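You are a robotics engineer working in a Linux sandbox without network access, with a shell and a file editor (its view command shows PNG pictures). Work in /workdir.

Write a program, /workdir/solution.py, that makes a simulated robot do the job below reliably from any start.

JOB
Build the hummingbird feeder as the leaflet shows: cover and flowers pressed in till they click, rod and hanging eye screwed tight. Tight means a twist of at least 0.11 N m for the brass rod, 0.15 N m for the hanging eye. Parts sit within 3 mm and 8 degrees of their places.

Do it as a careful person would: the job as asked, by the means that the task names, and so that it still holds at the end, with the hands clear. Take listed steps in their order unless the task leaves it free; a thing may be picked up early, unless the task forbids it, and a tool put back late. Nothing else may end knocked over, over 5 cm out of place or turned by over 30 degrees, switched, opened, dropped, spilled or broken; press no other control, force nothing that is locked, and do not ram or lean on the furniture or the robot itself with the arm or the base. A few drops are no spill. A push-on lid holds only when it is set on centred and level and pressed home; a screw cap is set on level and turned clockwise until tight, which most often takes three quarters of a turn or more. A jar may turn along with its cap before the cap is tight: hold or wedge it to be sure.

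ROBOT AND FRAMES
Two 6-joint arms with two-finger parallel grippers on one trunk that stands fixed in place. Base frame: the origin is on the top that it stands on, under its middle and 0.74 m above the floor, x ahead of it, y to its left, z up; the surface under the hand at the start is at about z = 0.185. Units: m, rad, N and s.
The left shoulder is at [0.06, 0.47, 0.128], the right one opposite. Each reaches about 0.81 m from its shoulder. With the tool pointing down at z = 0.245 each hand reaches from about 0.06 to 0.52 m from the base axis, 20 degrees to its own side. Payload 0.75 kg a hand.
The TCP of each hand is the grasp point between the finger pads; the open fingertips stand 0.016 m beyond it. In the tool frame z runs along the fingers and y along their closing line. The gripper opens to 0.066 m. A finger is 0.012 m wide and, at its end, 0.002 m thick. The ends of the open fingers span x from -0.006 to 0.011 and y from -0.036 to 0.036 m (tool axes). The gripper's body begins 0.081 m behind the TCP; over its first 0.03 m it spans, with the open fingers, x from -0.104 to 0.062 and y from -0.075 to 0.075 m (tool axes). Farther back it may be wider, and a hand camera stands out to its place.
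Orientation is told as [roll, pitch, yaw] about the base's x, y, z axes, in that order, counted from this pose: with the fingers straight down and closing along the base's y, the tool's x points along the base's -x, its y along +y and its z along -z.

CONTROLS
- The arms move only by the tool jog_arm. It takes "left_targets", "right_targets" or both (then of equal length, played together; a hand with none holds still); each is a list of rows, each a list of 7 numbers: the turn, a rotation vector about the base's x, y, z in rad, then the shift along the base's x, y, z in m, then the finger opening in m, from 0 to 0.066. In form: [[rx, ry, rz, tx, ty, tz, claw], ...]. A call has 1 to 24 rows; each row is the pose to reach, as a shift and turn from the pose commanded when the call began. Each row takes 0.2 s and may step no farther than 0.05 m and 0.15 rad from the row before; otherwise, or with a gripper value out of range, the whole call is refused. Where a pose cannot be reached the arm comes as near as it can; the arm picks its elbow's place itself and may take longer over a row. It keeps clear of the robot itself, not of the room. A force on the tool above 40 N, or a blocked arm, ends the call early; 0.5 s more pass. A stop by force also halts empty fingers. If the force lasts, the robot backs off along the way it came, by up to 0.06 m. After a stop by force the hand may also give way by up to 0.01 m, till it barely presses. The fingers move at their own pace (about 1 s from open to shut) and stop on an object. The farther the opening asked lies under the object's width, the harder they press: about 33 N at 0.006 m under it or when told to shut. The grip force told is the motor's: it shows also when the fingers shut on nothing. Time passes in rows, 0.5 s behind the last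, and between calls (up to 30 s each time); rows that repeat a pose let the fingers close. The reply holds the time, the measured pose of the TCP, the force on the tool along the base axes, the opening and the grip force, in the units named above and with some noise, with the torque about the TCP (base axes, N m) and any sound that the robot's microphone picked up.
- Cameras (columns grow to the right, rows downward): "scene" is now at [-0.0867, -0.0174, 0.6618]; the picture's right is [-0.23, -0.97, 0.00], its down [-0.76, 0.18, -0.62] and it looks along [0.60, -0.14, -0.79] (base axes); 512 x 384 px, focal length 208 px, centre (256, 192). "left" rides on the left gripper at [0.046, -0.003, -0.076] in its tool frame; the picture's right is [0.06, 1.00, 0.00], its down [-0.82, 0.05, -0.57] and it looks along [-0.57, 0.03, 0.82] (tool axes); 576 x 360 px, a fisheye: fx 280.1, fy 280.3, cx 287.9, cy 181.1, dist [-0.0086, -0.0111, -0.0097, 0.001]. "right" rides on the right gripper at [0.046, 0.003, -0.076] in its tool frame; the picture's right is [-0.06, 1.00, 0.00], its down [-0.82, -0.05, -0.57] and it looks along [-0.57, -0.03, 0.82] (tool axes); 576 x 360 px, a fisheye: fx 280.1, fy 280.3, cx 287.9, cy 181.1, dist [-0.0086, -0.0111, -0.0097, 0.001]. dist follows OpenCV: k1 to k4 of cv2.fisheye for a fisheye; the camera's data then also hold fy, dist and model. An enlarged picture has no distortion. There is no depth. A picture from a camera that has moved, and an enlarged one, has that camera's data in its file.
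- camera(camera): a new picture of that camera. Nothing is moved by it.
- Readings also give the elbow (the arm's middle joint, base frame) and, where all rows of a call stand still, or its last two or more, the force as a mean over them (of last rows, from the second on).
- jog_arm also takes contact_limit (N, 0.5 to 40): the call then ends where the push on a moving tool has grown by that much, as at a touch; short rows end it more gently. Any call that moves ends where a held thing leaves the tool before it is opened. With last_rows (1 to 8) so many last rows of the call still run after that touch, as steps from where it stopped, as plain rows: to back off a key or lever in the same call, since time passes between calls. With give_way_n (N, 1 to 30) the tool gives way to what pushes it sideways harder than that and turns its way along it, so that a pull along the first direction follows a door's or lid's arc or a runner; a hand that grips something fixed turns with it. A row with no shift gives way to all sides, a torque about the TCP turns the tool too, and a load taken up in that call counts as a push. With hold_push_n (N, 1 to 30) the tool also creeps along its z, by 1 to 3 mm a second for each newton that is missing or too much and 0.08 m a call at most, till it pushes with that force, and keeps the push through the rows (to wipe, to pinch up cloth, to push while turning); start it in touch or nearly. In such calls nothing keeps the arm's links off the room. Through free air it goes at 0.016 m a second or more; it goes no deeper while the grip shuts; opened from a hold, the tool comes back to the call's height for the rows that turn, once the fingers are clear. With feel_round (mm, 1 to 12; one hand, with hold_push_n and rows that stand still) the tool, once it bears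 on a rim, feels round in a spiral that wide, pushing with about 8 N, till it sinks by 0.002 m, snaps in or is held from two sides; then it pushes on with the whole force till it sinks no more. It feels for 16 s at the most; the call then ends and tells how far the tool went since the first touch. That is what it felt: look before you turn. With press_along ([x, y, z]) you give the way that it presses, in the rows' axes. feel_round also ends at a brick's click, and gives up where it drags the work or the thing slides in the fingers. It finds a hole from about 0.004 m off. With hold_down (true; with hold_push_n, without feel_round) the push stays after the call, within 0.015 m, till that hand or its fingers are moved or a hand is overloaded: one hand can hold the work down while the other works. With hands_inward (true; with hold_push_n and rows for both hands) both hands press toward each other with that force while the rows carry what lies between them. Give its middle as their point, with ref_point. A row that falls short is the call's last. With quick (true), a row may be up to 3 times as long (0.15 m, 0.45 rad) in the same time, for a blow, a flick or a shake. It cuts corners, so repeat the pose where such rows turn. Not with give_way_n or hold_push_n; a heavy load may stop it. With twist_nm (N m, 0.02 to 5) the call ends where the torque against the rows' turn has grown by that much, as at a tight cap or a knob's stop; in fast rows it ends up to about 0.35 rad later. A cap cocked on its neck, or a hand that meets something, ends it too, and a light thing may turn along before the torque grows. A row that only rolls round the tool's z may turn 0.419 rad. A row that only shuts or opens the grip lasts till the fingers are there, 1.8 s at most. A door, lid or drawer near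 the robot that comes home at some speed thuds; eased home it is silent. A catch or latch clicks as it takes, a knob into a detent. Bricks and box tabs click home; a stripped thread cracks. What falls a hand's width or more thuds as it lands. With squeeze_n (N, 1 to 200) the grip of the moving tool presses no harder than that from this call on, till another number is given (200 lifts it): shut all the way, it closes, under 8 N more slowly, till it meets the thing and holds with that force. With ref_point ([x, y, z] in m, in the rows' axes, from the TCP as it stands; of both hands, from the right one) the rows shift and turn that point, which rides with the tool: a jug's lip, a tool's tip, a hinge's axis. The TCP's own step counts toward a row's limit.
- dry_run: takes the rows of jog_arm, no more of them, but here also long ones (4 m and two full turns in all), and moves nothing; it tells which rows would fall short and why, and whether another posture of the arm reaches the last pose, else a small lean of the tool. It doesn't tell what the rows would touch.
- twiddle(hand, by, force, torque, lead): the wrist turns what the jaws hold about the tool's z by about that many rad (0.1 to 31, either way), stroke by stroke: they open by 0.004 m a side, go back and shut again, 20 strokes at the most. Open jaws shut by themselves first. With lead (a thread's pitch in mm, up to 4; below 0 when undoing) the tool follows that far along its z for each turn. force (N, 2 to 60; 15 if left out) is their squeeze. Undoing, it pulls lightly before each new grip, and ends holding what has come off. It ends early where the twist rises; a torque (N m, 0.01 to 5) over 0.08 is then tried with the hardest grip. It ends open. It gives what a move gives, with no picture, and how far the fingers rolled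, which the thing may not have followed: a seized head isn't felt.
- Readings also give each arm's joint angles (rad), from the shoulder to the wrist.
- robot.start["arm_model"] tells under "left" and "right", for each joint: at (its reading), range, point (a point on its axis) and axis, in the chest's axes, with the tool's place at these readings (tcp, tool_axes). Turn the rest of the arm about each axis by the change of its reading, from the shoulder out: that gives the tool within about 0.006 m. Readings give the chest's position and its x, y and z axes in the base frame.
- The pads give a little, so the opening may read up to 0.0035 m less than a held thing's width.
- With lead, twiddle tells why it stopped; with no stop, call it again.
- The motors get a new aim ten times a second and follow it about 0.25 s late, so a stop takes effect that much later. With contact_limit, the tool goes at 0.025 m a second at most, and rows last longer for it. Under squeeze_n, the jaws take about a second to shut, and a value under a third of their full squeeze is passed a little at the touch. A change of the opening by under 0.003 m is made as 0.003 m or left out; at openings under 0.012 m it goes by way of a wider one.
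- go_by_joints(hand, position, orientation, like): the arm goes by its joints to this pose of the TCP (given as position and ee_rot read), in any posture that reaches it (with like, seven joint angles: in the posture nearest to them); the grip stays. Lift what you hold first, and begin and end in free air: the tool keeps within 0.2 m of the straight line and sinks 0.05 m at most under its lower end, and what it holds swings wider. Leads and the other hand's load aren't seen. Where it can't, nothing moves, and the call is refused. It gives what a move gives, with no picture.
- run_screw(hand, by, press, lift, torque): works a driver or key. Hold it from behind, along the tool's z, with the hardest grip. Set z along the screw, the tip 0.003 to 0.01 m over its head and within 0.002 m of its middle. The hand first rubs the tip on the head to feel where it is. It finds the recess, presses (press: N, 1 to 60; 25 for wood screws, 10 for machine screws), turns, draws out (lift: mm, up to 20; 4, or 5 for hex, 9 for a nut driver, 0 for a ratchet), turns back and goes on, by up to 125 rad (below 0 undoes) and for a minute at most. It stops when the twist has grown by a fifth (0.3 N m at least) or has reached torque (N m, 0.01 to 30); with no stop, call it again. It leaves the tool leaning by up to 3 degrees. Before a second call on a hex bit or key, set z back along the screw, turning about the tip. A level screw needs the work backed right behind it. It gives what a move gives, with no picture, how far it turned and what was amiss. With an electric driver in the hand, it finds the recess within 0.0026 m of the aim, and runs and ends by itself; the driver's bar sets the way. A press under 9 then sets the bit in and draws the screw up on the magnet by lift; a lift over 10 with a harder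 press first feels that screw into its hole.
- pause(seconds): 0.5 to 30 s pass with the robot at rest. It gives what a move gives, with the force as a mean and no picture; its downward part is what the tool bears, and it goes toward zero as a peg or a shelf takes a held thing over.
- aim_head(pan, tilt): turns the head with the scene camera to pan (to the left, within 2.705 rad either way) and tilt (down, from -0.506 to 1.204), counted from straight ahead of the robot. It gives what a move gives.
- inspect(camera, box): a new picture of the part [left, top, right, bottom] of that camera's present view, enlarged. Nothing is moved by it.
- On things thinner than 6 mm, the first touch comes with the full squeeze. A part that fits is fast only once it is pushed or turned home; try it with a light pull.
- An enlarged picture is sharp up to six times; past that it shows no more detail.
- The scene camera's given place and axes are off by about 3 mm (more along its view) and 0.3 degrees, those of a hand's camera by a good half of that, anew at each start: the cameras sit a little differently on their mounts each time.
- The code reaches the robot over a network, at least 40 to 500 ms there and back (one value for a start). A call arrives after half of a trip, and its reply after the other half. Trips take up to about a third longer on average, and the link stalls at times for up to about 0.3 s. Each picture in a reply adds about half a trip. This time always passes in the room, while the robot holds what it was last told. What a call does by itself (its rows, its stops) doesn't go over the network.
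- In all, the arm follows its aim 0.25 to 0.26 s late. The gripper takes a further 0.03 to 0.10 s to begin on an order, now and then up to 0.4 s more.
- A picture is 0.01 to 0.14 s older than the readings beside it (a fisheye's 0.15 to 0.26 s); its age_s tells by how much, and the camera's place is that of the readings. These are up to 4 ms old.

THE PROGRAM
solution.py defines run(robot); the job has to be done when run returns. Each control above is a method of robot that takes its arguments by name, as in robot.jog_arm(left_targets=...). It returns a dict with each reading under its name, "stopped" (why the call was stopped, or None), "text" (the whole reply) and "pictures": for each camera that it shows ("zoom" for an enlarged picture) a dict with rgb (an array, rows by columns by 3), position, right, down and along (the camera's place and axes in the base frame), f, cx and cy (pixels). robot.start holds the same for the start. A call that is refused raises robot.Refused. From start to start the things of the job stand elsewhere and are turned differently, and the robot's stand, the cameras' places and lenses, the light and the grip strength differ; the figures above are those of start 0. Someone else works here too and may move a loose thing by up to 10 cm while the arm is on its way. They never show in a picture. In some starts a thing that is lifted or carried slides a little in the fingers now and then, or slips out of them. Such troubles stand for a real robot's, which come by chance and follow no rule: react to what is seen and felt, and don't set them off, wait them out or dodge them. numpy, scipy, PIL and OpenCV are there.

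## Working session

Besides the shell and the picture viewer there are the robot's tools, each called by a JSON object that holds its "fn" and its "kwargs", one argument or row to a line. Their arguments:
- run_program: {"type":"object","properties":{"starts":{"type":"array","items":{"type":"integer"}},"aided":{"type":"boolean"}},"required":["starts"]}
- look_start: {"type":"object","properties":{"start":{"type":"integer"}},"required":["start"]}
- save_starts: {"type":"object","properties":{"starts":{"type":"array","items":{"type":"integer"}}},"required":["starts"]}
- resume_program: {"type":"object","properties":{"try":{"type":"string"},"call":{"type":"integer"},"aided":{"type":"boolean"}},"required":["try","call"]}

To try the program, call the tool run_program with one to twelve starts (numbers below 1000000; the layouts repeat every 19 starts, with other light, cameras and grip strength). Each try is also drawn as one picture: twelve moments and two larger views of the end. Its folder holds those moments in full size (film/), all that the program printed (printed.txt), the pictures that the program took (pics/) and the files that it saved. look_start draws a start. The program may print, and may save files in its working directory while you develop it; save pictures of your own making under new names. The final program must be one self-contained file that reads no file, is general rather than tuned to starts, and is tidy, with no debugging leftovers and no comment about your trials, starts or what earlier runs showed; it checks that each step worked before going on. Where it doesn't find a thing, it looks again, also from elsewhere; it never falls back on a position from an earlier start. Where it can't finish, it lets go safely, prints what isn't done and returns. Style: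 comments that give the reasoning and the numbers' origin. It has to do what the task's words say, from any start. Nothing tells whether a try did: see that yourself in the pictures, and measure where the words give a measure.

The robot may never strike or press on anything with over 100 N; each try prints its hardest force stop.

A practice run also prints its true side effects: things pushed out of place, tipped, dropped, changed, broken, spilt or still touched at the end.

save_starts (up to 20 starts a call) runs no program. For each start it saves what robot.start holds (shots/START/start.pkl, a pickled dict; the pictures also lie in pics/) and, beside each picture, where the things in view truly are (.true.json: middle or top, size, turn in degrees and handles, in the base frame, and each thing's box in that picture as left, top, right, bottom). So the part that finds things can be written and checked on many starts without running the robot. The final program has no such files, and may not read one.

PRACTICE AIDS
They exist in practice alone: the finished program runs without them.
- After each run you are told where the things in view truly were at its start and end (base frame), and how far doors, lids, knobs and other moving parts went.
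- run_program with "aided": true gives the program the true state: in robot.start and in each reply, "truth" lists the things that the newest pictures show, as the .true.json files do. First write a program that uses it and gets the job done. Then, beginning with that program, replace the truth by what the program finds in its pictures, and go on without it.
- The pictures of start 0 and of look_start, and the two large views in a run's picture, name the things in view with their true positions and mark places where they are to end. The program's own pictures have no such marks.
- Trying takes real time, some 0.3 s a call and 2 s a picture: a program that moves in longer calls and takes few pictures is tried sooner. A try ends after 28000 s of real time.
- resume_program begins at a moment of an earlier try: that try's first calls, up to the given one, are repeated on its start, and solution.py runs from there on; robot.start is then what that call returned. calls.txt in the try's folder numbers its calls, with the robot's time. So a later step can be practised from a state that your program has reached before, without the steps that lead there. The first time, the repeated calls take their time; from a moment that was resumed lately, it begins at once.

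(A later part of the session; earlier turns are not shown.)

```bash
cd /workdir && cat src/b_vision.py
```

```text
# ----------------------------------------------------------------------------------------------
# The parts, as edges to look for and as solids that hide edges. A part's origin is the middle
# of its foot, its z runs up its axis.
# ----------------------------------------------------------------------------------------------


def circle(radius, z, x=0.0, y=0.0, middle=0.0, span=2 * np.pi, count=None):
    """Points of a level circle or arc, each with its tangent."""
    count = count or int(min(90, 10 + 1.6 * radius) * span / (2 * np.pi)) + 1
    a = middle + span * ((np.arange(count) + 0.5) / count - 0.5)
    return np.c_[x + radius * np.cos(a), y + radius * np.sin(a), z + 0 * a, -np.sin(a), np.cos(a), 0 * a]


def line(start, end, count):
    start, end = np.array(start, float), np.array(end, float)
    return np.c_[np.linspace(start, end, count), np.tile(unit(end - start), (count, 1))]


def around(radius, count):
    return [(radius * np.cos(a), radius * np.sin(a)) for a in 2 * np.pi * np.arange(count) / count]


def wire(middle, radius):
    """Points of a round wire's skin, 15 degrees apart round its middle line, each with its normal."""
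    first = unit(np.cross(middle[:, 3:], (0.3, 0.5, 0.8)))
    normals = np.vstack([x * first + y * np.cross(middle[:, 3:], first) for x, y in around(1, 24)])
    return np.c_[np.tile(middle[:, :3], (24, 1)) + radius * normals, normals]


class Shape:
    """What shows: creases, which are fixed edges, sides, which are upright cylinders (radius,
    bottom, top, x, y), and wires. What hides: tubes (inner, outer, bottom, top, x, y) and balls
    (middles, radius). spin is the turn after which the part looks the same, 0 for a round one."""

    def __init__(self, name, colour, creases, sides=(), wires=(), tubes=(), balls=None, spin=0.0):
        self.name, self.colour, self.balls, self.spin = name, colour, balls, spin
        self.creases, self.skin = np.vstack(creases), np.vstack([np.zeros((0, 6)), *wires])
        self.sides = [(*side, 0.0, 0.0)[:5] for side in sides]
        self.tubes = [(*tube, 0.0, 0.0)[:6] for tube in tubes]
        self.points = points = self.edges(np.array([1e3, 0, 1e3]))[:, :3]
        self.height = points[:, 2].max()
        self.radius = np.linalg.norm(points[:, :2], axis=1).max()
        self.middle = np.array([0, 0, self.height / 2])
        self.hull = np.array([(x, y, z) for x, y in around(1.04 * self.radius, 12) for z in (0, self.height)])
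        self.size = np.linalg.norm(points - self.middle, axis=1).max()

    def edges(self, eye):
        """The creases and the outlines as they show from the eye, in the part's frame."""
        found = [self.creases]
        for radius, bottom, top, x, y in self.sides:
            toward = np.arctan2(eye[1] - y, eye[0] - x)
            half = np.arccos(min(1.0, radius / (np.hypot(eye[0] - x, eye[1] - y) + 1e-9)))
            for a in (toward - half, toward + half):
                foot = (x + radius * np.cos(a), y + radius * np.sin(a))
                found.append(line((*foot, bottom + 0.7), (*foot, top - 0.7), int(3 + (top - bottom) / 3)))
        rays = unit(self.skin[:, :3] - eye)
        grazed = abs((rays * self.skin[:, 3:]).sum(1)) < 0.11
        return np.vstack(found + [np.c_[self.skin[grazed, :3], np.cross(rays[grazed], self.skin[grazed, 3:])]])

    def hides(self, points, eye):
        """Which points have one of the solids, shrunk by 0.3 mm, between them and the eye."""
        way, hidden = eye - points, np.zeros(len(points), bool)
        flat = (way[:, :2] ** 2).sum(1) + 1e-9
        rise = np.where(abs(way[:, 2]) < 1e-6, 1e-6, way[:, 2])
        for inner, outer, bottom, top, x, y in self.tubes:
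            start = points[:, :2] - (x, y)
            nearest = -(start * way[:, :2]).sum(1) / flat
            miss = (start ** 2).sum(1) / flat - nearest ** 2
            within = np.sqrt(np.maximum((outer - 0.3) ** 2 / flat - miss, 0))
            bore = np.sqrt(np.maximum((inner + 0.3) ** 2 / flat - miss, 0)) * (inner > 0)
            a, b = (bottom + 0.3 - points[:, 2]) / rise, (top - 0.3 - points[:, 2]) / rise
            enter = np.maximum(np.maximum(np.minimum(a, b), nearest - within), 0)
            leave = np.minimum(np.minimum(np.maximum(a, b), nearest + within), 1)
            hidden |= (leave > enter) & ~((enter > nearest - bore) & (leave < nearest + bore))
        if self.balls:
            middles, radius = self.balls
            to = middles - points[:, None]
            ahead = (to * unit(way)[:, None]).sum(2).clip(0)
            hidden |= ((to ** 2).sum(2) - ahead ** 2).min(1, initial=1e3) < (radius - 0.3) ** 2
        return hidden


class Group:
    """Parts that are fast to one another, seen as one shape in the frame of the first."""

    def __init__(self, members):
        self.members, first = members, members[0][0]
        self.name, self.colour, self.spin = first.name, None, first.spin
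        self.radius, self.middle, self.size = first.radius, first.middle, first.size

    def edges(self, eye):
        found = [(local, shape.edges(carry(inverse(local), eye))) for shape, local in self.members]
        return np.vstack([np.c_[carry(local, edges[:, :3]), edges[:, 3:] @ local[:3, :3].T] for local, edges in found])

    def hides(self, points, eye):
        return np.any([shape.hides(carry(inverse(local), points), carry(inverse(local), eye))
                       for shape, local in self.members], axis=0)


class Block:
    """A convex body, such as a piece of a gripper."""

    def __init__(self, corners, margin=0.0):
        hull = ConvexHull(corners)
        self.corners = corners[hull.vertices]
        self.faces = np.unique(hull.equations.round(6), axis=0) - [0, 0, 0, margin]

    def gap(self, points):
        """The distance to the nearest point; beside an edge it is reckoned a little short."""
        return (points @ self.faces[:, :3].T + self.faces[:, 3]).max(1).min(initial=1e3)

    def hides(self, points, eye):
        start = points @ self.faces[:, :3].T + self.faces[:, 3]
        slope = (eye - points) @ self.faces[:, :3].T
        share = -start / np.where(abs(slope) < 1e-9, 1e-9, slope)
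        return np.where(slope < 0, share, 0).max(1).clip(0) < np.where(slope >= 0, share, 1).min(1).clip(None, 1)


def gripper_blocks(width, margin=0.0):
    """Both fingers, each widening from 12 x 2 mm at its end to 55 x 19 mm, and the body."""
    sections = (16, (-4, 8), (0, 2)), (-45, (-22, 33), (2, 21)), (-75, (-22, 28), (2, 21))
    fingers = [[(x, side * (width / 2 + y), z) for z, xs, ys in sections for x in xs for y in ys] for side in (1, -1)]
    body = list(itertools.product((-104, 62), (-75, 75), (-81, -180)))
    return [Block(np.array(corners, float), margin) for corners in (*fingers, body)]


# The sizes are measured in enlarged pictures from the hand cameras.
PORTS = around(48, 3)
BASIN = Shape("basin", None,
              [circle(68.6, 36.6), circle(66.4, 36.6), circle(76, 4.8), circle(76, 6.7), circle(70, 6.7),
               circle(8, 4.6), circle(2.1, 65), circle(3, 58.2)],
              sides=[(8, 6, 55), (3, 58, 64), (70, 8, 34)], tubes=[(70, 76, 4.8, 6.7), (0, 3, 58, 64.3)])
RING = Shape("perch ring", "red", [circle(radius, z) for radius in (71.2, 75) for z in (0, 13.3)],
             wires=[wire(circle(96.1, 25.5), 2.95)] + [wire(line((*a, 11), (*b, 22), 8), 2.5)
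                                                      for a, b in zip(around(78, 4), around(92, 4))],
             tubes=[(71.2, 75, 0, 13.3), (94, 98.2, 23.5, 27.5)], spin=np.pi / 2)
COVER = Shape("cover", "red",
              [circle(74, 0), circle(74, 12), circle(17, 12), circle(17, 30), circle(8.6, 30)]
              + [circle(radius, 14, *port) for port in PORTS for radius in (11, 6.1)],
              sides=[(17, 12, 30), (74, 0, 12)], tubes=[(8.6, 74, 0, 12), (8.6, 17, 11, 30)], spin=2 * np.pi / 3)
FLOWER = Shape("flower", "yellow",
               [circle(1.6, 19.7), circle(3.5, 0)]
               + [circle(radius, z, x, y, np.arctan2(y, x), 2.2)
                  for radius, out, z in ((6.3, 7.7, 13.2), (6.5, 8, 22), (5.45, 6.5, 23)) for x, y in around(out, 6)],
               sides=[(4.5, 1, 10)] + [(6.4, 15, 21, *petal) for petal in around(7.9, 6)],
               tubes=[(8, 12.5, 18, 22), (0, 9, 13, 19.8), (0, 4.5, 1, 14)]
               + [(0, 6.55, 13, 19.8, *petal) for petal in around(7.7, 6)], spin=np.pi / 3)
ROD = Shape("brass rod", "brass",
            [circle(10.7, 0), circle(9.4, 19), circle(4, 19), circle(9, 66.5), circle(9, 69.7), circle(3, 69.7),
             circle(3, 94), circle(2, 103)],
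            sides=[(10.8, 0, 18), (4, 19, 66.5), (3, 69.7, 94)],
            tubes=[(0, 10.7, 0, 18), (0, 4, 0, 67), (0, 9, 66.5, 69.7), (0, 3, 0, 102)])
MOAT = Shape("moat cup", "red", [circle(24, 0), circle(24, 23), circle(21.1, 23), circle(7, 26), circle(3.55, 26)],
             sides=[(24, 0, 23), (7, 5, 26)], tubes=[(21.1, 24, 0, 23), (3.55, 24, 0, 3), (3.55, 7, 0, 26)])
LOOP = circle(12.8, 0, count=64)[:, [0, 2, 1, 3, 5, 4]] + [0, 0, 30.1, 0, 0, 0]
EYE = Shape("hanging eye", "brass", [circle(10.7, 0, count=40), circle(10.7, 14.6), circle(9.2, 16, count=40)],
            sides=[(10.8, 0, 15)], wires=[wire(LOOP[::2], 2.15)], tubes=[(0, 10.7, 0, 14.6), (0, 9.2, 0, 16)],
            balls=(LOOP[:, :3], 2.15), spin=np.pi)


# ----------------------------------------------------------------------------------------------
# Seeing: a part's pose is the one at which its edges lie on the picture's edges.
# ----------------------------------------------------------------------------------------------


def colour_mask(rgb, colour):
    """By ratios, and loosely, as the colour cast varies: wood may pass for yellow."""
    red, green, blue = cv2.GaussianBlur(rgb.astype(np.float32), (0, 0), 0.8).transpose(2, 0, 1) + 1
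    is_red = (green < 0.62 * red) & (green - blue < 0.4 * (red - green)) & (red > 40)
    is_yellow = (blue < 0.66 * green) & (green - blue > 0.5 * (red - green)) & (red > 50)
    # Brass mirrors the red parts beside it.
    return {"red": is_red, "yellow": is_yellow, "brass": is_yellow | (blue < 0.55 * red) & (red > 30)}[colour]


class Picture:
    """An enlarged picture, which has no distortion."""

    def __init__(self, data, arm, screens):
        self.rgb, self.arm, self.screens = np.asarray(data["rgb"]), arm, screens
        self.focal, self.centre = data["f"], np.array([data["cx"], data["cy"]]) - 0.5
        self.smooth = cv2.GaussianBlur(self.rgb.astype(np.float32), (0, 0), 0.8)
        self.given = camera_pose(data)
        self.fields = {}
        if arm:
            self.joints = arm.backward(self.given @ inverse(arm.mount))

    @property
    def tool(self):
        return self.arm.forward(self.joints + self.arm.offset)

    @property
    def pose(self):
        return self.tool @ self.arm.mount if self.arm else self.given

    def doubt(self, place, across):
        """How far a resting part may seem off its place: across, in height (mm), in lean (rad)."""
        lean = 0.005
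        if self.arm:
            rates = self.arm.rates(self.joints)[3:5]
            lean += np.sqrt(np.trace(rates @ np.linalg.solve(self.arm.certainty, rates.T)))
        return across, 3 + 100 * lean, lean + 0.15 * (lean_of(place) > 0.1)

    def pixels(self, points):
        """Where points of the camera's frame show."""
        return self.focal * points[..., :2] / np.maximum(points[..., 2:], 1.0) + self.centre

    def holds(self, pixels):
        return np.all((pixels > 3) & (pixels < np.array(self.rgb.shape[1::-1]) - 4), axis=-1)

    def outline(self, shape, local, screens):
        """The unhidden edge points of a part at a pose in the camera's frame: the points in
        that frame, their pixels and the normals there."""
        eye = inverse(local)[:3, 3]
        edges = shape.edges(eye)
        edges = edges[~shape.hides(edges[:, :3], eye)]
        points = carry(local, edges[:, :3])
        seen = np.ones(len(points), bool)
        for screen, into in screens:
            seen &= ~screen.hides(carry(into, points), into[:3, 3])
        points, tangents = points[seen], edges[seen, 3:] @ local[:3, :3].T
        pixels = self.pixels(points)
        along = unit(self.pixels(points + 0.05 * tangents) - pixels)
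        return points, pixels, np.c_[-along[:, 1], along[:, 0]]

    def field(self, colour, blur):
        """The edges' directions as doubled angles, of length 1 where the edge is clear. Clutter
        cancels out in them. Only edges beside the colour count."""
        key = colour, round(blur, 1)
        if key not in self.fields:
            dx, dy = (cv2.Sobel(self.smooth, -1, *order) / 8 for order in ((1, 0), (0, 1)))
            xx, yy, xy = (cv2.GaussianBlur(v.sum(2), (0, 0), 1.0) for v in (dx * dx, dy * dy, dx * dy))
            field = np.dstack([xx - yy, 2 * xy]) / (xx + yy + 12)[..., None]
            if colour:
                field *= cv2.dilate(colour_mask(self.rgb, colour).astype(np.uint8), np.ones((7, 7)))[..., None]
            self.fields[key] = cv2.GaussianBlur(field, (0, 0), blur)
        return self.fields[key]

    def edge_offsets(self, pixels, normals, reach):
        """How far along each normal the edge lies, or nan. From afar it isn't clear which edge
        is the right one, so all pull alike."""
        steps = np.arange(-reach - 1, reach + 1.01, 0.5)
        profile = 0
        for aside in (-1.5, 0, 1.5):
            at = (pixels + aside * normals[:, ::-1] * (-1, 1))[:, None] + normals[:, None] * steps[:, None]
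            profile += cv2.remap(self.smooth, at.astype(np.float32), None, cv2.INTER_LINEAR,
                                 borderMode=cv2.BORDER_REPLICATE) / 3
        slope = np.linalg.norm(profile[:, 2:] - profile[:, :-2], axis=2)
        before, here, after, steps = slope[:, :-2], slope[:, 1:-1], slope[:, 2:], steps[2:-2]
        merit = ((here >= after) & (here > before) & (here > 2.5)) * np.sqrt(here.clip(0, 15))
        merit = merit * np.exp(-2 * (steps / (reach + 1)) ** 2)
        if reach > 3:
            return np.where(merit.any(1), merit @ steps / (merit.sum(1) + 1e-9), np.nan)
        best = np.arange(len(pixels)), merit.argmax(1)
        nudge = 0.25 * (before - after)[best] / np.minimum((before - 2 * here + after)[best], -1e-6)
        return np.where(merit[best] > 0, steps[best[1]] + nudge, np.nan)


class Sight:
    """A part as one picture shows it. match is the share of its unhidden edge that was found."""

    def __init__(self, shape, picture, local, spread, match, shown):
        self.shape, self.picture, self.local = shape, picture, local
        self.spread, self.match, self.shown = spread, match, shown

    @property
    def pose(self):
        return self.picture.pose @ self.local


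def screens_in(picture, others):
    """What may hide a part, each with the step from the camera's frame into its own."""
    camera = picture.pose
    return picture.screens + [(shape, inverse(place) @ camera) for shape, place in others]


def fit(shape, picture, guess, doubt, others=(), start=None, widest=12):
    """Gauss-Newton steps from a guess, with edges sought ever nearer, down to 2 pixels.
    doubt holds how far the guess may be off: across, in height (mm) and in lean (rad)."""
    camera, screens = picture.pose, screens_in(picture, others)
    weights = 1 / np.array([doubt[0], doubt[0], doubt[1], doubt[2], doubt[2], doubt[2]]) ** 2
    prior = np.diag(weights)
    prior[3:, 3:] += np.outer(guess[:3, 2], guess[:3, 2]) * (10 - weights[5])
    now, normal = guess if start is None else start, prior
    for reach in np.r_[np.geomspace(widest, 2, widest + 2), 2]:
        points, pixels, normals = picture.outline(shape, inverse(camera) @ now, screens)
        inside = picture.holds(pixels)
        if inside.sum() < 12:
            return Sight(shape, picture, inverse(camera) @ now, np.linalg.inv(prior), 0.0, 0.0)
        points, pixels, normals = points[inside], pixels[inside], normals[inside]
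        offsets = picture.edge_offsets(pixels, normals, round(reach))
        found, offsets = ~np.isnan(offsets), np.nan_to_num(offsets)
        rates = np.c_[picture.focal * normals, -((pixels - picture.centre) * normals).sum(1)] / points[:, 2:]
        rates = rates @ camera[:3, :3].T
        rates = np.c_[rates, np.cross(carry(camera, points) - now[:3, 3], rates)]
        trust = found / (1 + (offsets / (0.3 * reach)) ** 2) ** 2 / (0.3 * reach) ** 2
        normal = prior + rates.T @ (trust[:, None] * rates)
        step = np.linalg.solve(normal, rates.T @ (trust * offsets) + prior @ np.concatenate(difference(now, guess)))
        now = pose(now[:3, 3] + step[:3], turn(step[3:]) @ now[:3, :3])
    # An edge counts as found within a pixel, or within the 0.15 mm to which the sizes are known.
    good = found & (abs(offsets) < max(1.0, 0.15 * picture.focal / points[:, 2].mean()))
    field = picture.field(shape.colour, 0.5)[tuple(np.round(pixels[:, ::-1]).astype(int).T)]
    good &= (field * doubled(normals)).sum(1) > 0.1
    whole = len(picture.outline(shape, inverse(camera) @ now, [])[0])
    return Sight(shape, picture, inverse(camera) @ now, np.linalg.inv(normal), good.mean(), len(good) / whole)


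def doubled(normals):
    return np.c_[normals[:, 0] ** 2 - normals[:, 1] ** 2, 2 * normals[:, 0] * normals[:, 1]]


def spins(shape, guess):
    """The guess, spun about its axis in steps that move the part's rim by about 4 mm."""
    count = int(np.clip(shape.spin * shape.radius / 4, 1, 20))
    return [guess @ pose(axes=turn(UP * a)) for a in shape.spin * (np.arange(count) - count // 2) / count]


def hunt(shape, picture, guesses, reach, others=(), keep=3):
    """Slides each guess over a level square of that reach, and gives the poses whose edges
    agree best with the picture's."""
    camera, screens, ranked = picture.pose, screens_in(picture, others), []
    scale = picture.focal / max(carry(inverse(camera), guesses[0][:3, 3])[2], 30)
    step = max(reach / 14, 2 / scale)
    field = picture.field(shape.colour, max(1.0, 0.6 * step * scale))
    ticks = step * np.arange(-round(reach / step), round(reach / step) + 1)
    shifts = np.array([(x, y, 0) for x in ticks for y in ticks])
    for guess in guesses:
        points, _, normals = picture.outline(shape, inverse(camera) @ guess, screens)
        if len(points) < 12:
            continue
        pixels = picture.pixels(points + (shifts @ camera[:3, :3])[:, None])
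        met = cv2.remap(field, pixels.astype(np.float32), None, cv2.INTER_LINEAR)
        scores = (met * doubled(normals)).sum((1, 2)) / (len(points) + 30)
        grid = scores.reshape(len(ticks), -1).astype(np.float32)
        peaks = np.flatnonzero(grid >= cv2.dilate(grid, np.ones((3, 3))))
        ranked += [(scores[i], shifted(guess, shifts[i])) for i in peaks[np.argsort(-scores[peaks])[:keep]]]
    return sorted(ranked, key=lambda entry: -entry[0])[:keep]


def locate(shape, picture, guess, reach, doubt, others=(), any_spin=True):
    """The best sight of a part within reach of the guess."""
    starts = [place for _, place in hunt(shape, picture, [guess], reach, others, keep=2)]
    if any_spin and shape.spin:
        starts = [found for place in starts for _, found in hunt(shape, picture, spins(shape, place), 3, others, keep=1)]
    # Glints on brass can lead a fit away from a start that is good already, hence the narrow ones.
    best, guess = max(((fit(shape, picture, place, doubt, others, widest=widest), place)
                       for place in [guess] + starts for widest in (12, 4)), key=lambda pair: pair[0].match)
    # A fit can catch on a neighbouring edge. Other leans and distances may free it.
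    for axis, sign in itertools.product((2, 0, 1), (1, -1)):
        if 0.35 < best.match < 0.85 and doubt[2] > 0.012:
            middle = carry(best.pose, shape.middle)
            start = (turned(best.pose, sign * doubt[2] * np.eye(3)[axis], middle) if axis < 2
                     else shifted(best.pose, sign * 0.7 * doubt[1] * unit(middle - picture.pose[:3, 3])))
            best = max(best, fit(shape, picture, guess, doubt, others, start, 7), key=lambda sight: sight.match)
    return best


def scan(shape, picture, middle, reach, guesses, others, keep):
    """Seeks a part all over a square of the table, lying as one of the guesses at the origin."""
    ticks = 80 * np.arange(-(reach // 80), reach // 80 + 1)
    into, ranked = inverse(picture.pose), []
    for x, y in itertools.product(middle[0] + ticks, middle[1] + ticks):
        if np.all(abs(picture.pixels(carry(into, (x, y, 0))) / picture.rgb.shape[1::-1] - 0.5) < 0.6):
            ranked += hunt(shape, picture, [shifted(guess, (x, y, 0)) for guess in guesses], 42, keep=2)
    sights = []
    for _, place in sorted(ranked, key=lambda entry: -entry[0]):
        if len(sights) < keep and all(norm(place[:2, 3] - s.pose[:2, 3]) > 15 for s in sights):
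            sights.append(locate(shape, picture, place, 4, picture.doubt(place, 5), others))
    return sorted(sights, key=lambda s: -s.match)
```

```bash
cd /workdir && cat src/d_bench.py
```

```text
# ----------------------------------------------------------------------------------------------
# The bench: what lies where, how to look at it, and how to move and grip among it.
# ----------------------------------------------------------------------------------------------

# For each part: the width that the fingers shut on, and how high above its foot their ends are.
# The rod's 12 mm keep its top 6 mm short of the gripper's body.
HOLDS = {BASIN: (16, 39), RING: (6, 16), COVER: (34, 16.5), FLOWER: (27, 13), ROD: (22, 12), MOAT: (48, 9), EYE: (22, 7)}
# How far a part leans when it has fallen over, from the two rims that it then rests on, and how
# high its foot is then.
FALLEN = {FLOWER: [(53 * DEG, 3)], ROD: [(91.5 * DEG, 11)], EYE: [(90 * DEG, 11)], MOAT: [(90 * DEG, 24)]}
# Parts match by 0.65 to 0.95. The best of a whole table's other things gets to 0.58; by chance at
# one given place, to 0.35.
SURE, LIKELY = 0.62, 0.5
TRAY = 5.0  # The trays' floors lie this far above the table.


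class Part:
    """A part stands by itself, or rides on a base and is then placed in that one's frame."""

    def __init__(self, shape, place):
        self.shape, self.base, self.local, self.fast = shape, None, place, False

    @property
    def pose(self):
        return self.base.pose @ self.local if self.base else self.local

    @pose.setter
    def pose(self, place):
        self.local = inverse(self.base.pose) @ place if self.base else place

    @property
    def place(self):
        return self.pose[:3, 3]

    @property
    def middle(self):
        return carry(self.pose, self.shape.middle)

    def ride(self, base, seat, fast=False):
        """Puts the part on its seat in the base's frame, with the spin that it has."""
        self.local = pose(seat, upright(inverse(base.pose) @ self.pose)[:3, :3])
        self.base, self.fast = base, fast


def backed(tool, by):
    return shifted(tool, -by * tool[:3, 2])


def spun(a, angle):
    return a @ pose(axes=turn(UP * angle))


def heading_of(a):
    return np.arctan2(a[1, 0], a[0, 0])


def at_rest(a):
    """A part that stands is level, whatever the camera's small errors make of it."""
    return upright(a) if lean_of(a) < 12 * DEG else a


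def holds(shape):
    """Ways to hold a part: a cost, and the tool's pose in the part's frame."""
    for tilt, degrees in itertools.product(np.arange(0, 61, 7.5) * DEG, range(0, 360, 15)):
        # The pads touch 4 mm from their ends, which is 12 mm beyond the TCP. A tilted finger
        # has a corner lower than that, so it grips higher.
        height, a = HOLDS[shape][1] + 4 + 4 * np.sin(tilt), degrees * DEG
        if shape is RING and degrees % 90 == 45 and tilt < 0.3:
            for side in (1, -1):
                yield tilt, backed(pose((96.1 * np.cos(a), 96.1 * np.sin(a), height), tool_axes(a + side * np.pi / 2, tilt)), 12)
        elif shape is not RING and not (shape is EYE and degrees % 180):
            # Between its petals a flower has two of them on each finger, and can't rock.
            yield tilt + 0.5 * (shape is FLOWER and degrees % 60 != 0), backed(pose((0, 0, height), tool_axes(a, tilt)), 12)


def lying(shape):
    """The poses of a part that has fallen over at the origin."""
    return [pose((0, 0, TRAY + height), Rotation.from_euler("ZY", [heading, lean]).as_matrix())
            for lean, height in FALLEN.get(shape, ()) for heading in np.linspace(0, 2 * np.pi, int(shape.size) // 2 + 8, False)]


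class Bench:
    def __init__(self, robot):
        self.robot = robot
        self.arms = Arm(robot, "left"), Arm(robot, "right")
        self.head = robot.start["pictures"]["scene"]
        self.parts = [Part(shape, pose((0, 0, -1e3))) for shape in (BASIN, RING, COVER, *[FLOWER] * 3, ROD, MOAT, EYE)]
        self.missing = list(self.parts)
        self.middle, self.near_edge, self.attempt = None, -1e3, 0
        # The head's pole stands on the origin, on a foot of 55 mm radius.
        top = camera_pose(self.head)[:3, 3]
        self.pole = np.vstack([circle(55, 40)[::4, :3]] + [circle(30, 0)[::5, :3] + top * z / top[2] for z in range(50, 400, 25)])

    def part(self, shape):
        return next(part for part in self.parts if part.shape is shape)

    def other(self, arm):
        return self.arms[arm is self.arms[0]]

    @property
    def known(self):
        return [part for part in self.parts if part not in self.missing and part.base not in self.missing]

    # ---- Looking ----

    def zoom(self, arm, point, radius):
        """An enlarged picture round a point, by an arm's camera or, with None, by the head's."""
        data = self.robot.start["pictures"][arm.side] if arm else self.head
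        local = carry(inverse(arm.tool @ arm.mount if arm else camera_pose(data)), point)
        # Under 60 mm of radius, a millimetre would be more pixels than a fit can bridge.
        angle, wide = np.arccos(local[2] / norm(local)), np.arctan(max(radius, 60) / norm(local))
        # A fisheye's pixels go with the angle off its axis, a plain camera's with the tangent.
        off, half = (angle, wide) if arm else (np.tan(min(angle, 1.3)), wide / np.cos(min(angle, 1.0)) ** 1.5)
        size = np.array(np.shape(data["rgb"])[1::-1])
        side = int(np.clip(2 * data["f"] * half, 96, size.min()))
        corner = np.clip([data["cx"], data["cy"]] + data["f"] * off * unit(local[:2]) - side / 2, 0, size - side)
        box = [int(v) + extra for extra in (0, side) for v in corner]
        data = self.robot.inspect(camera=arm.side if arm else "scene", box=box)["pictures"]["zoom"]
        picture = Picture(data, arm, [])
        if arm:
            arm.joints = picture.joints
            picture.screens = [(block, arm.mount) for block in gripper_blocks(arm.width, 1.5)[:2]]
        else:
            picture.screens = [(block, inverse(hand.tool) @ picture.pose)
                               for hand in self.arms for block in gripper_blocks(hand.width, 5)]
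        return picture

    def whole(self, part):
        """The shape of a part with all that is fast to it."""
        members = [(other.shape, other.local) for other in self.parts if other.base is part and other.fast]
        return Group([(part.shape, np.eye(4))] + members) if members else part.shape

    def sight_of(self, part, picture, reach, doubt, any_spin=False, steady=False):
        """The sight of a part near where it is thought to be."""
        others = [(other.shape, other.pose) for other in self.known if other is not part
                  and not (other.base is part and other.fast) and norm(other.place - part.place) < 200]
        sight = locate(self.whole(part), picture, part.pose, reach, doubt, others, any_spin)
        if steady:
            # Where few edges show, a free fit wanders. Only a clearly better one proves a move.
            unmoved = fit(sight.shape, picture, part.pose, (0.003, 0.003, 1e-4), others)
            sight = unmoved if unmoved.match > sight.match - 0.06 else sight
        return sight

    def expect(self, part, sight):
        if sight.match < LIKELY:
            raise Trouble(f"the {part.shape.name} isn't where it should be", part)
        return sight

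    def measure(self, part, *where, **how):
        return self.expect(part, self.sight_of(part, *where, **how))

    def look(self, arm, part, reach, any_spin=False):
        """Measures a part that is at rest, with a hand's camera."""
        picture = self.zoom(arm, part.middle, 1.1 * part.shape.size + reach)
        sight = self.measure(part, picture, reach, picture.doubt(part.pose, reach), any_spin)
        if part.shape.radius > 50:
            arm.calibrate(picture, sight)
        part.pose = at_rest(sight.pose)
        return sight

    def aim_head(self, point):
        way = point - camera_pose(self.head)[:3, 3]
        self.robot.aim_head(pan=0.0, tilt=float(min(np.arctan2(-way[2], way[0]), 1.2)))
        self.head = self.robot.camera(camera="scene")["pictures"]["scene"]

    def find_middle(self):
        """The red parts show even in the wide picture, and tell how far ahead the work lies."""
        self.aim_head(np.array([350.0, 0, 0]))
        camera = camera_pose(self.head)
        rows, columns = np.nonzero(colour_mask(np.asarray(self.head["rgb"]), "red"))
        rays = np.c_[columns - self.head["cx"], rows - self.head["cy"], np.full(len(rows), self.head["f"])] @ camera[:3, :3].T
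        rays = rays[rays[:, 2] < -1]
        spots = camera[:3, 3] + rays * ((15 - camera[2, 3]) / rays[:, 2:])
        spots = spots[(abs(spots[:, 0] - 300) < 450) & (abs(spots[:, 1]) < 550)]
        if not len(spots):
            raise Trouble("no red part is in view")
        self.middle = np.array([np.median(spots[:, 0]) + 70, 0, 0])
        self.aim_head(self.middle)

    def search(self, views, fallen=False):
        """Seeks the missing parts in these pictures, each given with the square that it covers."""
        for part in sorted(self.missing, key=lambda part: -part.shape.size):
            alike = [other for other in self.missing if other.shape is part.shape]
            if alike[:1] != [part]:
                continue
            shape, others = self.whole(part), [(other.shape, other.pose) for other in self.known]
            foot = part.place[2] if any(other.base is part for other in self.parts) else TRAY
            guesses = lying(part.shape) if fallen else [pose((0, 0, foot))]
            if shape is EYE and not fallen:
                guesses = spins(EYE, guesses[0])[::2]
            sights = [sight for picture, middle, reach in views if guesses
                      for sight in scan(shape, picture, middle, reach, guesses, others, len(alike) + 1)]
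            for sight in sorted(sights, key=lambda s: -s.match * s.shown ** 0.2):
                if (alike and sight.match > SURE and sight.shown > 0.5
                        and all(norm(other.place - sight.pose[:3, 3]) > 24 for other in self.known)):
                    alike[-1].pose = at_rest(sight.pose)
                    self.missing.remove(alike.pop())

    def search_by_head(self):
        if self.missing:
            spots = [self.middle + (0, y, 0) for y in (-270, 0, 270)]
            self.search([(self.zoom(None, spot, 210), spot, 250) for spot in spots])

    def search_by_hands(self):
        """Small parts, and fallen ones, show better from near by. Each hand sweeps its own side."""
        for arm, side in zip(self.arms, (1, -1)):
            if self.missing and not arm.held:
                self.park(self.other(arm))
                middle = self.middle + (0, 220 * side, 0)
                self.face(arm, middle + (20, 0, 0), 320)
                views = []
                for x, y in itertools.product((90, -90), (0, -160, 160)):
                    if self.missing:
                        views.append((self.zoom(arm, middle + (x, y, 0), 135), middle + (x, y, 0), 80))
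                        self.search(views[-1:])
                self.search(views, fallen=True)
        if self.missing:
            raise Trouble("can't find the " + ", ".join(part.shape.name for part in self.missing))

    # ---- Moving ----

    def clearance(self, arm, tools, width, gripped=None):
        """The least gap, over these poses, between all things and the gripper with its load. With
        a gripped part, the gripper alone counts, and that part doesn't."""
        part = gripped or arm.held
        load = [other for other in self.parts if part and part in (other, other.base)]
        blocks = gripper_blocks(width)
        if not gripped:
            blocks += [Block(carry(arm.grip @ inverse(part.pose) @ other.pose, other.shape.hull)) for other in load]
        corners = np.vstack([block.corners for block in blocks])
        points = np.vstack([self.pole] + [carry(other.pose, other.shape.points) for other in self.known
                                          if other is not gripped and (gripped or other not in load)])
        # A part that is missing may stand anywhere.
        floor = TRAY + max((other.shape.height for other in self.missing), default=0)
        head, least = camera_pose(self.head)[:3, 3], 1e3
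        for tool in tools:
            local = carry(inverse(tool), points)
            x, _, z = carry(tool, corners).T
            # The leaflet stands under the head's line of sight to the near edge of the parts.
            leaflet = x - self.near_edge - (head[0] - self.near_edge) * z / head[2]
            least = min(least, z.min() - floor, leaflet[z < 290].min(initial=1e3), *(block.gap(local) for block in blocks))
        return least

    def travel(self, arm, goal, speed=170.0):
        """Goes up, across and down, no higher than it takes to pass 15 mm clear of everything."""
        start = arm.tool
        for height in min(start[2, 3], goal[2, 3]) + np.arange(0, 330, 15):
            ends = [arm.within_reach(shifted(end, UP * max(0, height - end[2, 3]))) for end in (start, goal)]
            across = np.linspace(*(arm.backward(end) for end in ends), 16)
            if self.clearance(arm, map(arm.forward, across), arm.width) > 15:
                break
        else:
            raise Trouble(f"the {arm.side} arm has no free way")
        arm.follow(arm.line(start, ends[0], speed) + arm.swing(*ends, speed) + arm.line(ends[1], goal, speed))
        if not arm.in_step:
            arm.jump(goal)

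    def park(self, arm):
        """Out of the head's view and of the other arm's way."""
        place = arm.shoulder * (1, 0.96, 0) + (270, 0, 260)
        if norm(arm.tool[:3, 3] - place) > 40:
            self.travel(arm, pose(place, tool_axes(arm.heading_to(place), 0.2)), 220)

    def face(self, arm, point, distance):
        """Takes a hand's camera to where it has a point in the open space before the fingers.
        Each new attempt at a step looks from another side."""
        sides = np.roll((0, 0.5, -0.5, 1.0, -1.0), -self.attempt)
        for further, aside, tilt in itertools.product((0, 40, 80, 140), sides, (0, 0.2, 0.4, 0.6, 0.8, 1.0)):
            axes = tool_axes(arm.heading_to(point) + aside, tilt)
            # 30 degrees off the tool's z, the point is about in the middle of the picture.
            tool = pose(point - axes @ (arm.mount[:3, 3] + (distance + further) * np.array([-0.5, 0, 0.866])), axes)
            if arm.reaches(tool) and self.clearance(arm, [tool], OPEN) > 22:
                arm.opening = OPEN
                return self.travel(arm, tool)
        raise Trouble(f"the {arm.side} hand can't get near enough to look")

    def view(self, arm, part):
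        if part in self.missing:
            raise Trouble(f"the {part.shape.name} hasn't been found")
        self.park(self.other(arm))
        self.face(arm, part.middle, max(140, 2.7 * part.shape.size))
        self.look(arm, part, 25, any_spin=True)

    # ---- Gripping ----

    def crowding(self, arm, part, tool):
        """A cost for fingers that come near other things, shut on the part or opened from it."""
        width = HOLDS[part.shape][0]
        gap = min(self.clearance(arm, [tool, backed(tool, 20)], min(opening, OPEN), part) for opening in (width, width + 16))
        return 0.1 * max(0, 6 - gap) if gap > 1.5 else np.inf

    def placing(self, arm, part, seat, hold, rise):
        """The best spin of a seat for this hold, and its cost. It must be reached from above too."""
        options, best = [], (np.inf, None)
        for angle in np.arange(0, 360, 10) * DEG:
            tool = spun(seat, angle) @ hold
            if arm.reaches(tool) and arm.reaches(shifted(tool, UP * rise), 0.5):
                # With one of the cover's ports toward the arm, the boss hides neither of the others.
                ports = 1 + np.cos(3 * (heading_of(spun(seat, angle)) - arm.heading_to(seat[:3, 3])))
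                options.append((arm.strain(tool) + 0.5 * ports * (part.shape is COVER), angle))
        for cost, angle in sorted(options):
            if cost < best[0]:
                best = min(best, (cost + self.crowding(arm, part, spun(seat, angle) @ hold), angle), key=lambda b: b[0])
        return best

    def plan_hold(self, arm, part, seat, rise):
        """The easiest hold with which the part can be both taken and put on its seat."""
        options = [(cost + arm.strain(part.pose @ hold), hold) for cost, hold in holds(part.shape) if arm.reaches(part.pose @ hold)]
        best = np.inf, None
        for cost, hold in sorted(options, key=lambda option: option[0]):
            if cost < best[0]:
                cost += self.crowding(arm, part, part.pose @ hold)
            if cost < best[0]:
                best = min(best, (cost + self.placing(arm, part, seat, hold, rise)[0], hold), key=lambda b: b[0])
        if best[1] is None:
            raise Trouble(f"the {arm.side} hand has no way to hold the {part.shape.name}")
        return best[1]

    def grasp(self, arm, part, hold):
        width = HOLDS[part.shape][0]
        self.travel(arm, shifted(part.pose @ hold, UP * 30))
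        self.look(arm, part, 8)
        arm.opening = min(width + 16, OPEN)
        arm.move(shifted(part.pose @ hold, UP * 24), 30)
        arm.move(shifted(part.pose @ hold, UP), 40)
        arm.settle(part.pose @ hold)
        arm.grip, arm.source = inverse(arm.tool) @ part.pose, part.pose
        arm.shut()
        if abs(arm.width - width) > 4.5:
            raise Trouble(f"the fingers didn't shut on the {part.shape.name}", part)
        arm.held = part

    def lift(self, arm, by=30):
        arm.move(arm.within_reach(shifted(arm.tool, UP * by)), 50)
        self.check_grip(arm)

    def check_grip(self, arm, picture=None):
        """Measures how the part sits in the fingers now. It may have swung about the pads."""
        part = arm.held
        picture = picture or self.zoom(arm, carry(arm.tool @ arm.grip, part.shape.middle), 1.2 * part.shape.size + 12)
        best = None
        for degrees in 0, 8, -8, 16, -16, 26, -26, 38, -38:
            part.pose = picture.tool @ turned(arm.grip, np.array([0, degrees * DEG, 0]), 12 * UP)
            sight = self.sight_of(part, picture, 8, (4, 4, 0.08), steady=not degrees)
            best = sight if not best or sight.match > best.match + 0.03 else best
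            if best.match > 0.72:
                break
        part.pose = best.pose
        self.expect(part, best)
        arm.grip = arm.mount @ best.local

    def release(self, arm):
        arm.held.pose, arm.held = at_rest(arm.tool @ arm.grip), None
        arm.relax(arm.width + 16)
```

```bash
cd /workdir && cat src/e_job.py
```

```text
# ----------------------------------------------------------------------------------------------
# The job, in the leaflet's order.
# ----------------------------------------------------------------------------------------------

# Where the parts' feet end up: ring and cover in the basin's frame, the others in the cover's.
SEATS = {RING: (0, 0, 6.7), COVER: (0, 0, 28), ROD: (0, 0, 30), MOAT: (0, 0, 99.7), EYE: (0, 0, 125.7)}
FLOWER_SEATS = [(x, y, 4.5) for x, y in PORTS]
# How far above its seat a part first meets what it goes onto or into.
MEETS = {RING: 30, COVER: 25, FLOWER: 9.5, ROD: 7, MOAT: 26, EYE: 7.8}
HOVER = 19
PITCH = 1.0
ATTEMPTS = 5
# How far above its seat a nut rests on the start of its thread.
THREADS = {ROD: 6.2, EYE: 3.9}
# What counts as tight and 0.05 N m more. The grip slips at about 0.3 N m.
TWISTS = {ROD: 0.16, EYE: 0.20}


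class Job(Bench):
    def __init__(self, robot):
        super().__init__(robot)
        self.basin, self.ring, self.cover = self.parts[:3]
        self.workplace = None
        self.done = 0

    def steps(self):
        rod, eye = self.part(ROD), self.part(EYE)
        return [("find the parts", self.find_parts), ("calibrate the arms", self.calibrate),
                ("draw the basin near", self.draw_basin_near), ("put on the perch ring", self.put_ring),
                ("press on the cover", self.press_cover),
                *(("press in a flower", lambda seat=seat: self.press_flower(seat)) for seat in FLOWER_SEATS),
                ("bring the feeder under a hand", self.move_feeder),
                ("set the rod on", lambda: self.start_thread(rod)), ("screw the rod tight", lambda: self.screw(rod)),
                ("put on the moat cup", self.put_moat),
                ("set the eye on", lambda: self.start_thread(eye)), ("screw the eye tight", lambda: self.screw(eye))]

    def work(self):
        for name, step in self.steps()[self.done:]:
            trouble = None
            for self.attempt in range(ATTEMPTS):
                try:
                    if trouble:
                        self.recover(getattr(trouble, "lost", None))
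                    step()
                    break
                except (Trouble, self.robot.Refused) as error:
                    print(f"Trying to {name}: {error}.")
                    trouble = error
            else:
                return
            self.done += 1

    # ---- Getting ready ----

    def find_parts(self):
        for arm in self.arms:
            # Straight up first: a hand may begin low over a side table.
            arm.jump(shifted(arm.tool, UP * max(10, 290 - arm.tool[2, 3])))
            self.park(arm)
        self.find_middle()
        self.search_by_head()
        self.near_edge = min([self.middle[0] - 60] + [part.place[0] for part in self.known]) - 120

    def calibrate(self):
        for part in (self.ring, self.cover):
            arm = self.arm_for(part)
            self.view(arm, part)
            self.look(arm, part, 5)
        self.search_by_hands()

    def draw_basin_near(self):
        """Both arms work on the basin. Between ring and cover the table is free and in good reach."""
        spot = (self.ring.place + self.cover.place) / 2 - (25, 0, 0)
        spot[1:] = np.clip(spot[1], *self.basin.place[1] + np.array([-25, 25])), 0
        if max(arm.distance_to(self.basin.place) for arm in self.arms) > max(arm.distance_to(spot) for arm in self.arms) + 25 > 550:
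            self.set_aside(self.basin, spot[:2], 0)

    def move_feeder(self):
        """Screwing takes an upright hand, which reaches less far. The ring has left room there."""
        self.set_aside(self.cover, self.workplace, TRAY, self.arm_for(self.part(ROD)))

    # ---- Carrying ----

    def arm_for(self, part):
        return min(self.arms, key=lambda arm: (arm.held is not part, arm.distance_to(part.place)))

    def take(self, part, seat, rise, arm=None):
        """Picks a part up so that it can be put on the seat, which is a function of nothing."""
        arm = arm or self.arm_for(part)
        if arm.held is not part:
            self.view(arm, part)
            self.grasp(arm, part, self.plan_hold(arm, part, seat(), rise))
            self.lift(arm)
        return arm

    def set_aside(self, part, place, rise, arm=None):
        def seat():
            return pose((*place, (arm.source if arm.held else part.pose)[2, 3] + rise))

        arm = arm or self.arm_for(part)
        self.take(part, seat, 30, arm)
        self.put_down(arm, spun(seat(), self.placing(arm, part, seat(), inverse(arm.grip), 30)[1] or 0))
        self.look(arm, part, 8)

    def put_down(self, arm, place):
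        self.travel(arm, shifted(place, UP * 25) @ inverse(arm.grip), 120)
        self.check_grip(arm)
        self.let_down(arm, place)

    def let_down(self, arm, place):
        # Heights are some mm off from one posture to another; 4 mm too deep is only about 5 N.
        arm.move(shifted(place, -UP * 4) @ inverse(arm.grip), 30, touching=True)
        self.release(arm)
        self.back_off(arm)

    def back_off(self, arm, by=40):
        arm.move(arm.within_reach(shifted(arm.tool, UP * by)), 60)

    def bring(self, arm, target, seat, blind=None):
        """Lines the held part up over its seat, and sinks it 5 mm past where it meets the work.
        That last stretch is an arc about the shoulder, so it starts from the same arc."""
        part, meets = arm.held, UP * MEETS[arm.held.shape]
        spin = self.placing(arm, part, target.pose @ pose(seat), inverse(arm.grip), meets[2] + HOVER)[1]
        if spin is None:
            raise Trouble(f"the {arm.side} hand can't reach the {part.shape.name}'s seat")

        def hover():
            joints = arm.backward(spun(target.pose @ pose(seat + meets), spin) @ inverse(arm.grip))
            joints[1] += HOVER / arm.rates(joints)[2, 1]
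            return arm.forward(joints)

        for _ in range(3):
            if norm(difference(arm.tool, hover())[0][:2]) > 15 or not arm.in_step:
                self.travel(arm, hover())
            else:
                arm.move(hover(), 40)
            middle = (carry(arm.tool @ arm.grip, part.shape.middle) + carry(target.pose, seat)) / 2
            picture = self.zoom(arm, middle, 1.1 * part.shape.size)
            self.check_grip(arm, picture)
            if blind:
                blind()
            else:
                target.pose = upright(self.measure(target, picture, 20, (15, 4, 0.02)).pose)
            # What is left must be little enough for the wrist to make up without much lean.
            shift, vector = difference(arm.tool, hover())
            if norm(shift[:2]) < 4.5 and shift[2] < 7 and norm(vector[:2]) < 2 * DEG:
                break
        arm.aim(arm.grip[:3, 3], carry(target.pose, seat + meets), 0.35)
        arm.dip(5 - self.lacking(arm, target, seat + meets)[2])

    def lacking(self, arm, target, seat):
        """The way from the held part's foot to a seat."""
        return carry(target.pose, seat) - (arm.tool @ arm.grip)[:3, 3]

    def lower(self, arm, target, seat):
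        """Lowers the held part in steps that can't press hard. Tells whether it got to within
        2.5 mm of its seat's height; nearer than that it may be seated already."""
        stalled, felt = -self.lacking(arm, target, seat)[2] > MEETS[arm.held.shape] - 2.2, False
        while (way := self.lacking(arm, target, seat))[2] < -2.5:
            step, before = min(-way[2], 9), arm.tool[2, 3]
            arc = arm.rates(arm.joints)[:3, 1]
            if stalled and felt:
                return False
            if stalled:
                arm.feel()
            elif way[2] > -24 and norm(way - arc * way[2] / arc[2]) < 2:
                arm.dip(step)
            else:
                arm.move(shifted(arm.tool, (*way[:2], -step)), 20, touching=True)
            felt, stalled = felt or stalled, before - arm.tool[2, 3] < 0.3 * step
        return True

    def insert(self, arm, target, seat, blind=None):
        """Gets the held part down on its seat. Where it is held up, it is lined up afresh."""
        for _ in range(3):
            self.bring(arm, target, seat, blind)
            if self.lower(arm, target, seat):
                return
            arm.relax()
            self.back_off(arm, MEETS[arm.held.shape] + HOVER + self.lacking(arm, target, seat)[2])
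        raise Trouble(f"the {arm.held.shape.name} doesn't go down")

    def check_seat(self, arm, part, target, seat):
        """Measures a part and what it sits on in one picture."""
        picture = self.zoom(arm, part.middle, 1.1 * part.shape.size)
        part.pose = self.measure(part, picture, 6, (4, 4, 0.03)).pose
        base = self.measure(target, picture, 6, (4, 4, 0.01)).pose
        local = inverse(base) @ part.pose
        if norm(local[:3, 3] - seat) > 3 or lean_of(local) > 5 * DEG:
            raise Trouble(f"the {part.shape.name} isn't on its seat")
        target.pose = upright(base)

    # ---- Assembling ----

    def put_loosely(self, part, target):
        seat = SEATS[part.shape]
        arm = self.take(part, lambda: target.pose @ pose(seat), MEETS[part.shape] + HOVER)
        self.insert(arm, target, seat)
        self.release(arm)
        self.back_off(arm, 30)
        self.check_seat(arm, part, target, seat)
        part.ride(target, seat, part.shape is MOAT)
        return arm

    def put_ring(self):
        arm = self.put_loosely(self.ring, self.basin)
        self.workplace = arm.source[:2, 3]

    def put_moat(self):
        self.put_loosely(self.part(MOAT), self.cover)

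    def click_in(self, arm, target, seat, blind=None):
        part, arm.clicked = arm.held, False
        self.insert(arm, target, seat, blind)
        arm.press(32)
        arm.relax()
        if not arm.clicked:
            raise Trouble(f"the {part.shape.name} didn't click")
        self.release(arm)
        self.back_off(arm, 30)

    def press_cover(self):
        """The cover hides the basin from the hand that holds it. So that hand measures the basin
        first, and the head sees that the ring round it has stayed since."""
        arm, seat = self.arm_for(self.cover), SEATS[COVER]
        if arm.held:
            self.put_down(arm, arm.source)
        self.view(arm, self.basin)
        self.look(arm, self.basin, 5)

        def ring_by_head():
            # Held to its height, so that both fits are off by the same.
            return self.measure(self.ring, self.zoom(None, self.ring.middle, 130), 20, (15, 0.02, 0.0002)).pose[:2, 3]

        def check_basin():
            if norm(ring_by_head() - before) > 2:
                raise Trouble("the basin has been moved", self.basin)

        before = ring_by_head()
        self.take(self.cover, lambda: self.basin.pose @ pose(seat), 45)
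        self.click_in(arm, self.basin, seat, check_basin)
        for part in (self.ring, self.basin):
            part.ride(self.cover, (0, 0, SEATS.get(part.shape, (0, 0, 0))[2] - seat[2]))

    def press_flower(self, seat):
        loose = [part for part in self.parts if part.shape is FLOWER and not part.base]
        flower = min(loose, key=lambda part: (self.arm_for(part).held is not part, round(lean_of(part.pose), 1), part.place[1]))
        arm = self.take(flower, lambda: self.cover.pose @ pose(seat), 28)
        self.click_in(arm, self.cover, seat)
        flower.ride(self.cover, seat, fast=True)

    def caught(self, arm):
        """A light pull. If the thread has caught the held nut, the feeder comes along."""
        before, height = self.cover.pose, arm.tool[2, 3]
        arm.dip(-11, touching=False)
        risen = arm.tool[2, 3] - height
        self.cover.pose = shifted(before, UP * risen / 2)
        picture = self.zoom(arm, (arm.tool @ arm.grip)[:3, 3] - UP * 20, 60)
        sight = self.sight_of(self.cover, picture, 8, (4, 6, 0.02))
        self.cover.pose = before
        if self.expect(self.cover, sight).pose[2, 3] - before[2, 3] < risen / 2:
            return False
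        arm.dip(risen + 1)
        return True

    def start_thread(self, part):
        seat = SEATS[part.shape]
        arm = self.take(part, lambda: self.cover.pose @ pose(seat), 28, self.arm_for(self.cover))
        for count in range(4):
            self.bring(arm, self.cover, seat)
            if count % 2:
                arm.feel()
            else:
                arm.dip(max(1, 4 - self.lacking(arm, self.cover, seat + UP * THREADS[part.shape])[2]))
            if self.caught(arm):
                self.release(arm)
                return part.ride(self.cover, seat + UP * THREADS[part.shape])
        raise Trouble(f"the thread doesn't catch the {part.shape.name}")

    def turn_nut(self, arm, part, end, force):
        """One stroke. Tells whether the nut is tight: the twist rose, and at once rose again."""
        before, stops = arm.joints[5], 0
        while stops < 2 and arm.joints[5] < end + 0.4 * stops - 0.15 < HIGHEST[5]:
            arm.bear(force)
            start = arm.joints[5]
            arm.roll(end + 0.4 * stops, 0.1, PITCH, twist_nm=TWISTS[part.shape])
            stops = (stops if arm.joints[5] - start < 0.6 else 0) + 1 if arm.reply["stopped"] else 0
        by = arm.joints[5] - before
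        part.local = shifted(spun(part.local, -by), -UP * PITCH * by / (2 * np.pi))
        part.local[2, 3] = max(part.local[2, 3], SEATS[part.shape][2])
        return stops == 2

    def screw(self, part):
        """Turns a nut with the wrist, stroke by stroke, bearing down so that the feeder stays put."""
        if not part.base:
            self.start_thread(part)
        arm, seat = self.arm_for(self.cover), SEATS[part.shape]
        width, height = HOLDS[part.shape][0], HOLDS[part.shape][1] + 16
        # The eye's ring must pass between the fingers, so it is gripped anew each half turn.
        end, stroke = (1.6, np.pi) if part.shape is EYE else (2.55, 5.3)
        axis, force = part.place, 15
        for count in range(20):
            angle = end - stroke
            if part.shape is EYE:
                angle = (arm.heading_to(axis) - heading_of(part.pose) + 2.8) % np.pi - 2.8
            axes, arm.opening = tool_axes(arm.heading_to(axis) - angle, 0), 46
            if count:
                arm.roll(angle)
            else:
                tool = pose(part.place + UP * (height + 5), axes)
                if norm(arm.tool[:3, 3] - tool[:3, 3]) > 25:
                    self.travel(arm, tool)
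                arm.follow(arm.swing(arm.tool, tool, 40))
            # The feeder may have turned along, but the nut stands as the fingers left it.
            spin, before = part.pose[:3, :3], self.cover.pose
            self.cover.pose = upright(self.measure(self.cover, self.zoom(arm, part.place, 60), 12, (8, 3, 0.01), True).pose)
            part.pose = pose(part.place, spin)
            if norm(difference(before, self.cover.pose)[1]) > 10 * DEG:
                force = min(force + 4, 27)
            # The fingers draw the feeder back to one axis; following it would let it wander off.
            if norm((part.place - axis)[:2]) > 3.5:
                axis = part.place
            arm.settle(pose((*axis[:2], part.place[2] + height), axes))
            arm.shut()
            if abs(arm.width - width) > 4.5:
                loose = part.local[2, 3] > seat[2] + THREADS[part.shape] - 0.4
                raise Trouble(f"the fingers didn't shut on the {part.shape.name}", part if loose else self.cover)
            tight = self.turn_nut(arm, part, end, force)
            # The hand has slid down a little: onto the rod's top, or into the moat cup.
            arm.relax(32)
            arm.move(shifted(arm.tool, UP * max(3, part.place[2] + height + 4 - arm.tool[2, 3])), 30)
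            if not arm.in_step:
                arm.jump(shifted(arm.tool, UP * 2))
            if tight and part.local[2, 3] > seat[2] + 1.5:
                raise Trouble(f"the {part.shape.name} binds before it is down")
            if tight:
                return part.ride(self.cover, seat, fast=part.shape is ROD)
        raise Trouble(f"the {part.shape.name} doesn't get tight")

    # ---- Troubles ----

    def get_clear(self, arm, keep):
        """Takes a hand away from the work. What it holds waits over where it came from, if it may
        be kept and still sits well in the fingers; else it is put back there."""
        arm.relax()
        part = arm.held
        if part and arm.width < 2.5:
            arm.held = None
            self.lose(part)
        if not arm.held:
            arm.relax(max(arm.width + 16, 46))
        if arm.tool[2, 3] < 240:
            self.back_off(arm)
        if arm.held:
            self.travel(arm, shifted(arm.source, UP * 30) @ inverse(arm.grip), 120)
            try:
                self.check_grip(arm)
            except Trouble:
                keep = False
            if keep:
                return
            self.let_down(arm, arm.source)
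            self.lose(part)
        self.park(arm)

    def lose(self, part):
        while part.base and (part.fast or part.shape is BASIN):
            part = part.base
        part.local, part.base = part.pose, None
        if part not in self.missing and all(arm.held is not part for arm in self.arms):
            self.missing.append(part)

    def recover(self, lost):
        for arm in self.arms:
            self.get_clear(arm, keep=self.attempt < 3 and not self.missing)
        if lost:
            self.lose(lost)
        if self.middle is not None:
            self.search_by_head()
            self.search_by_hands()

    def finish(self):
        for arm in self.arms:
            try:
                self.get_clear(arm, keep=False)
            except (Trouble, self.robot.Refused) as error:
                print(f"The {arm.side} hand can't get clear: {error}.")
        left = [name for name, _ in self.steps()[self.done:]]
        print("Not done: " + "; ".join(left) + "." if left else "The feeder is built.")


def run(robot):
    job = Job(robot)
    job.work()
    job.finish()
```

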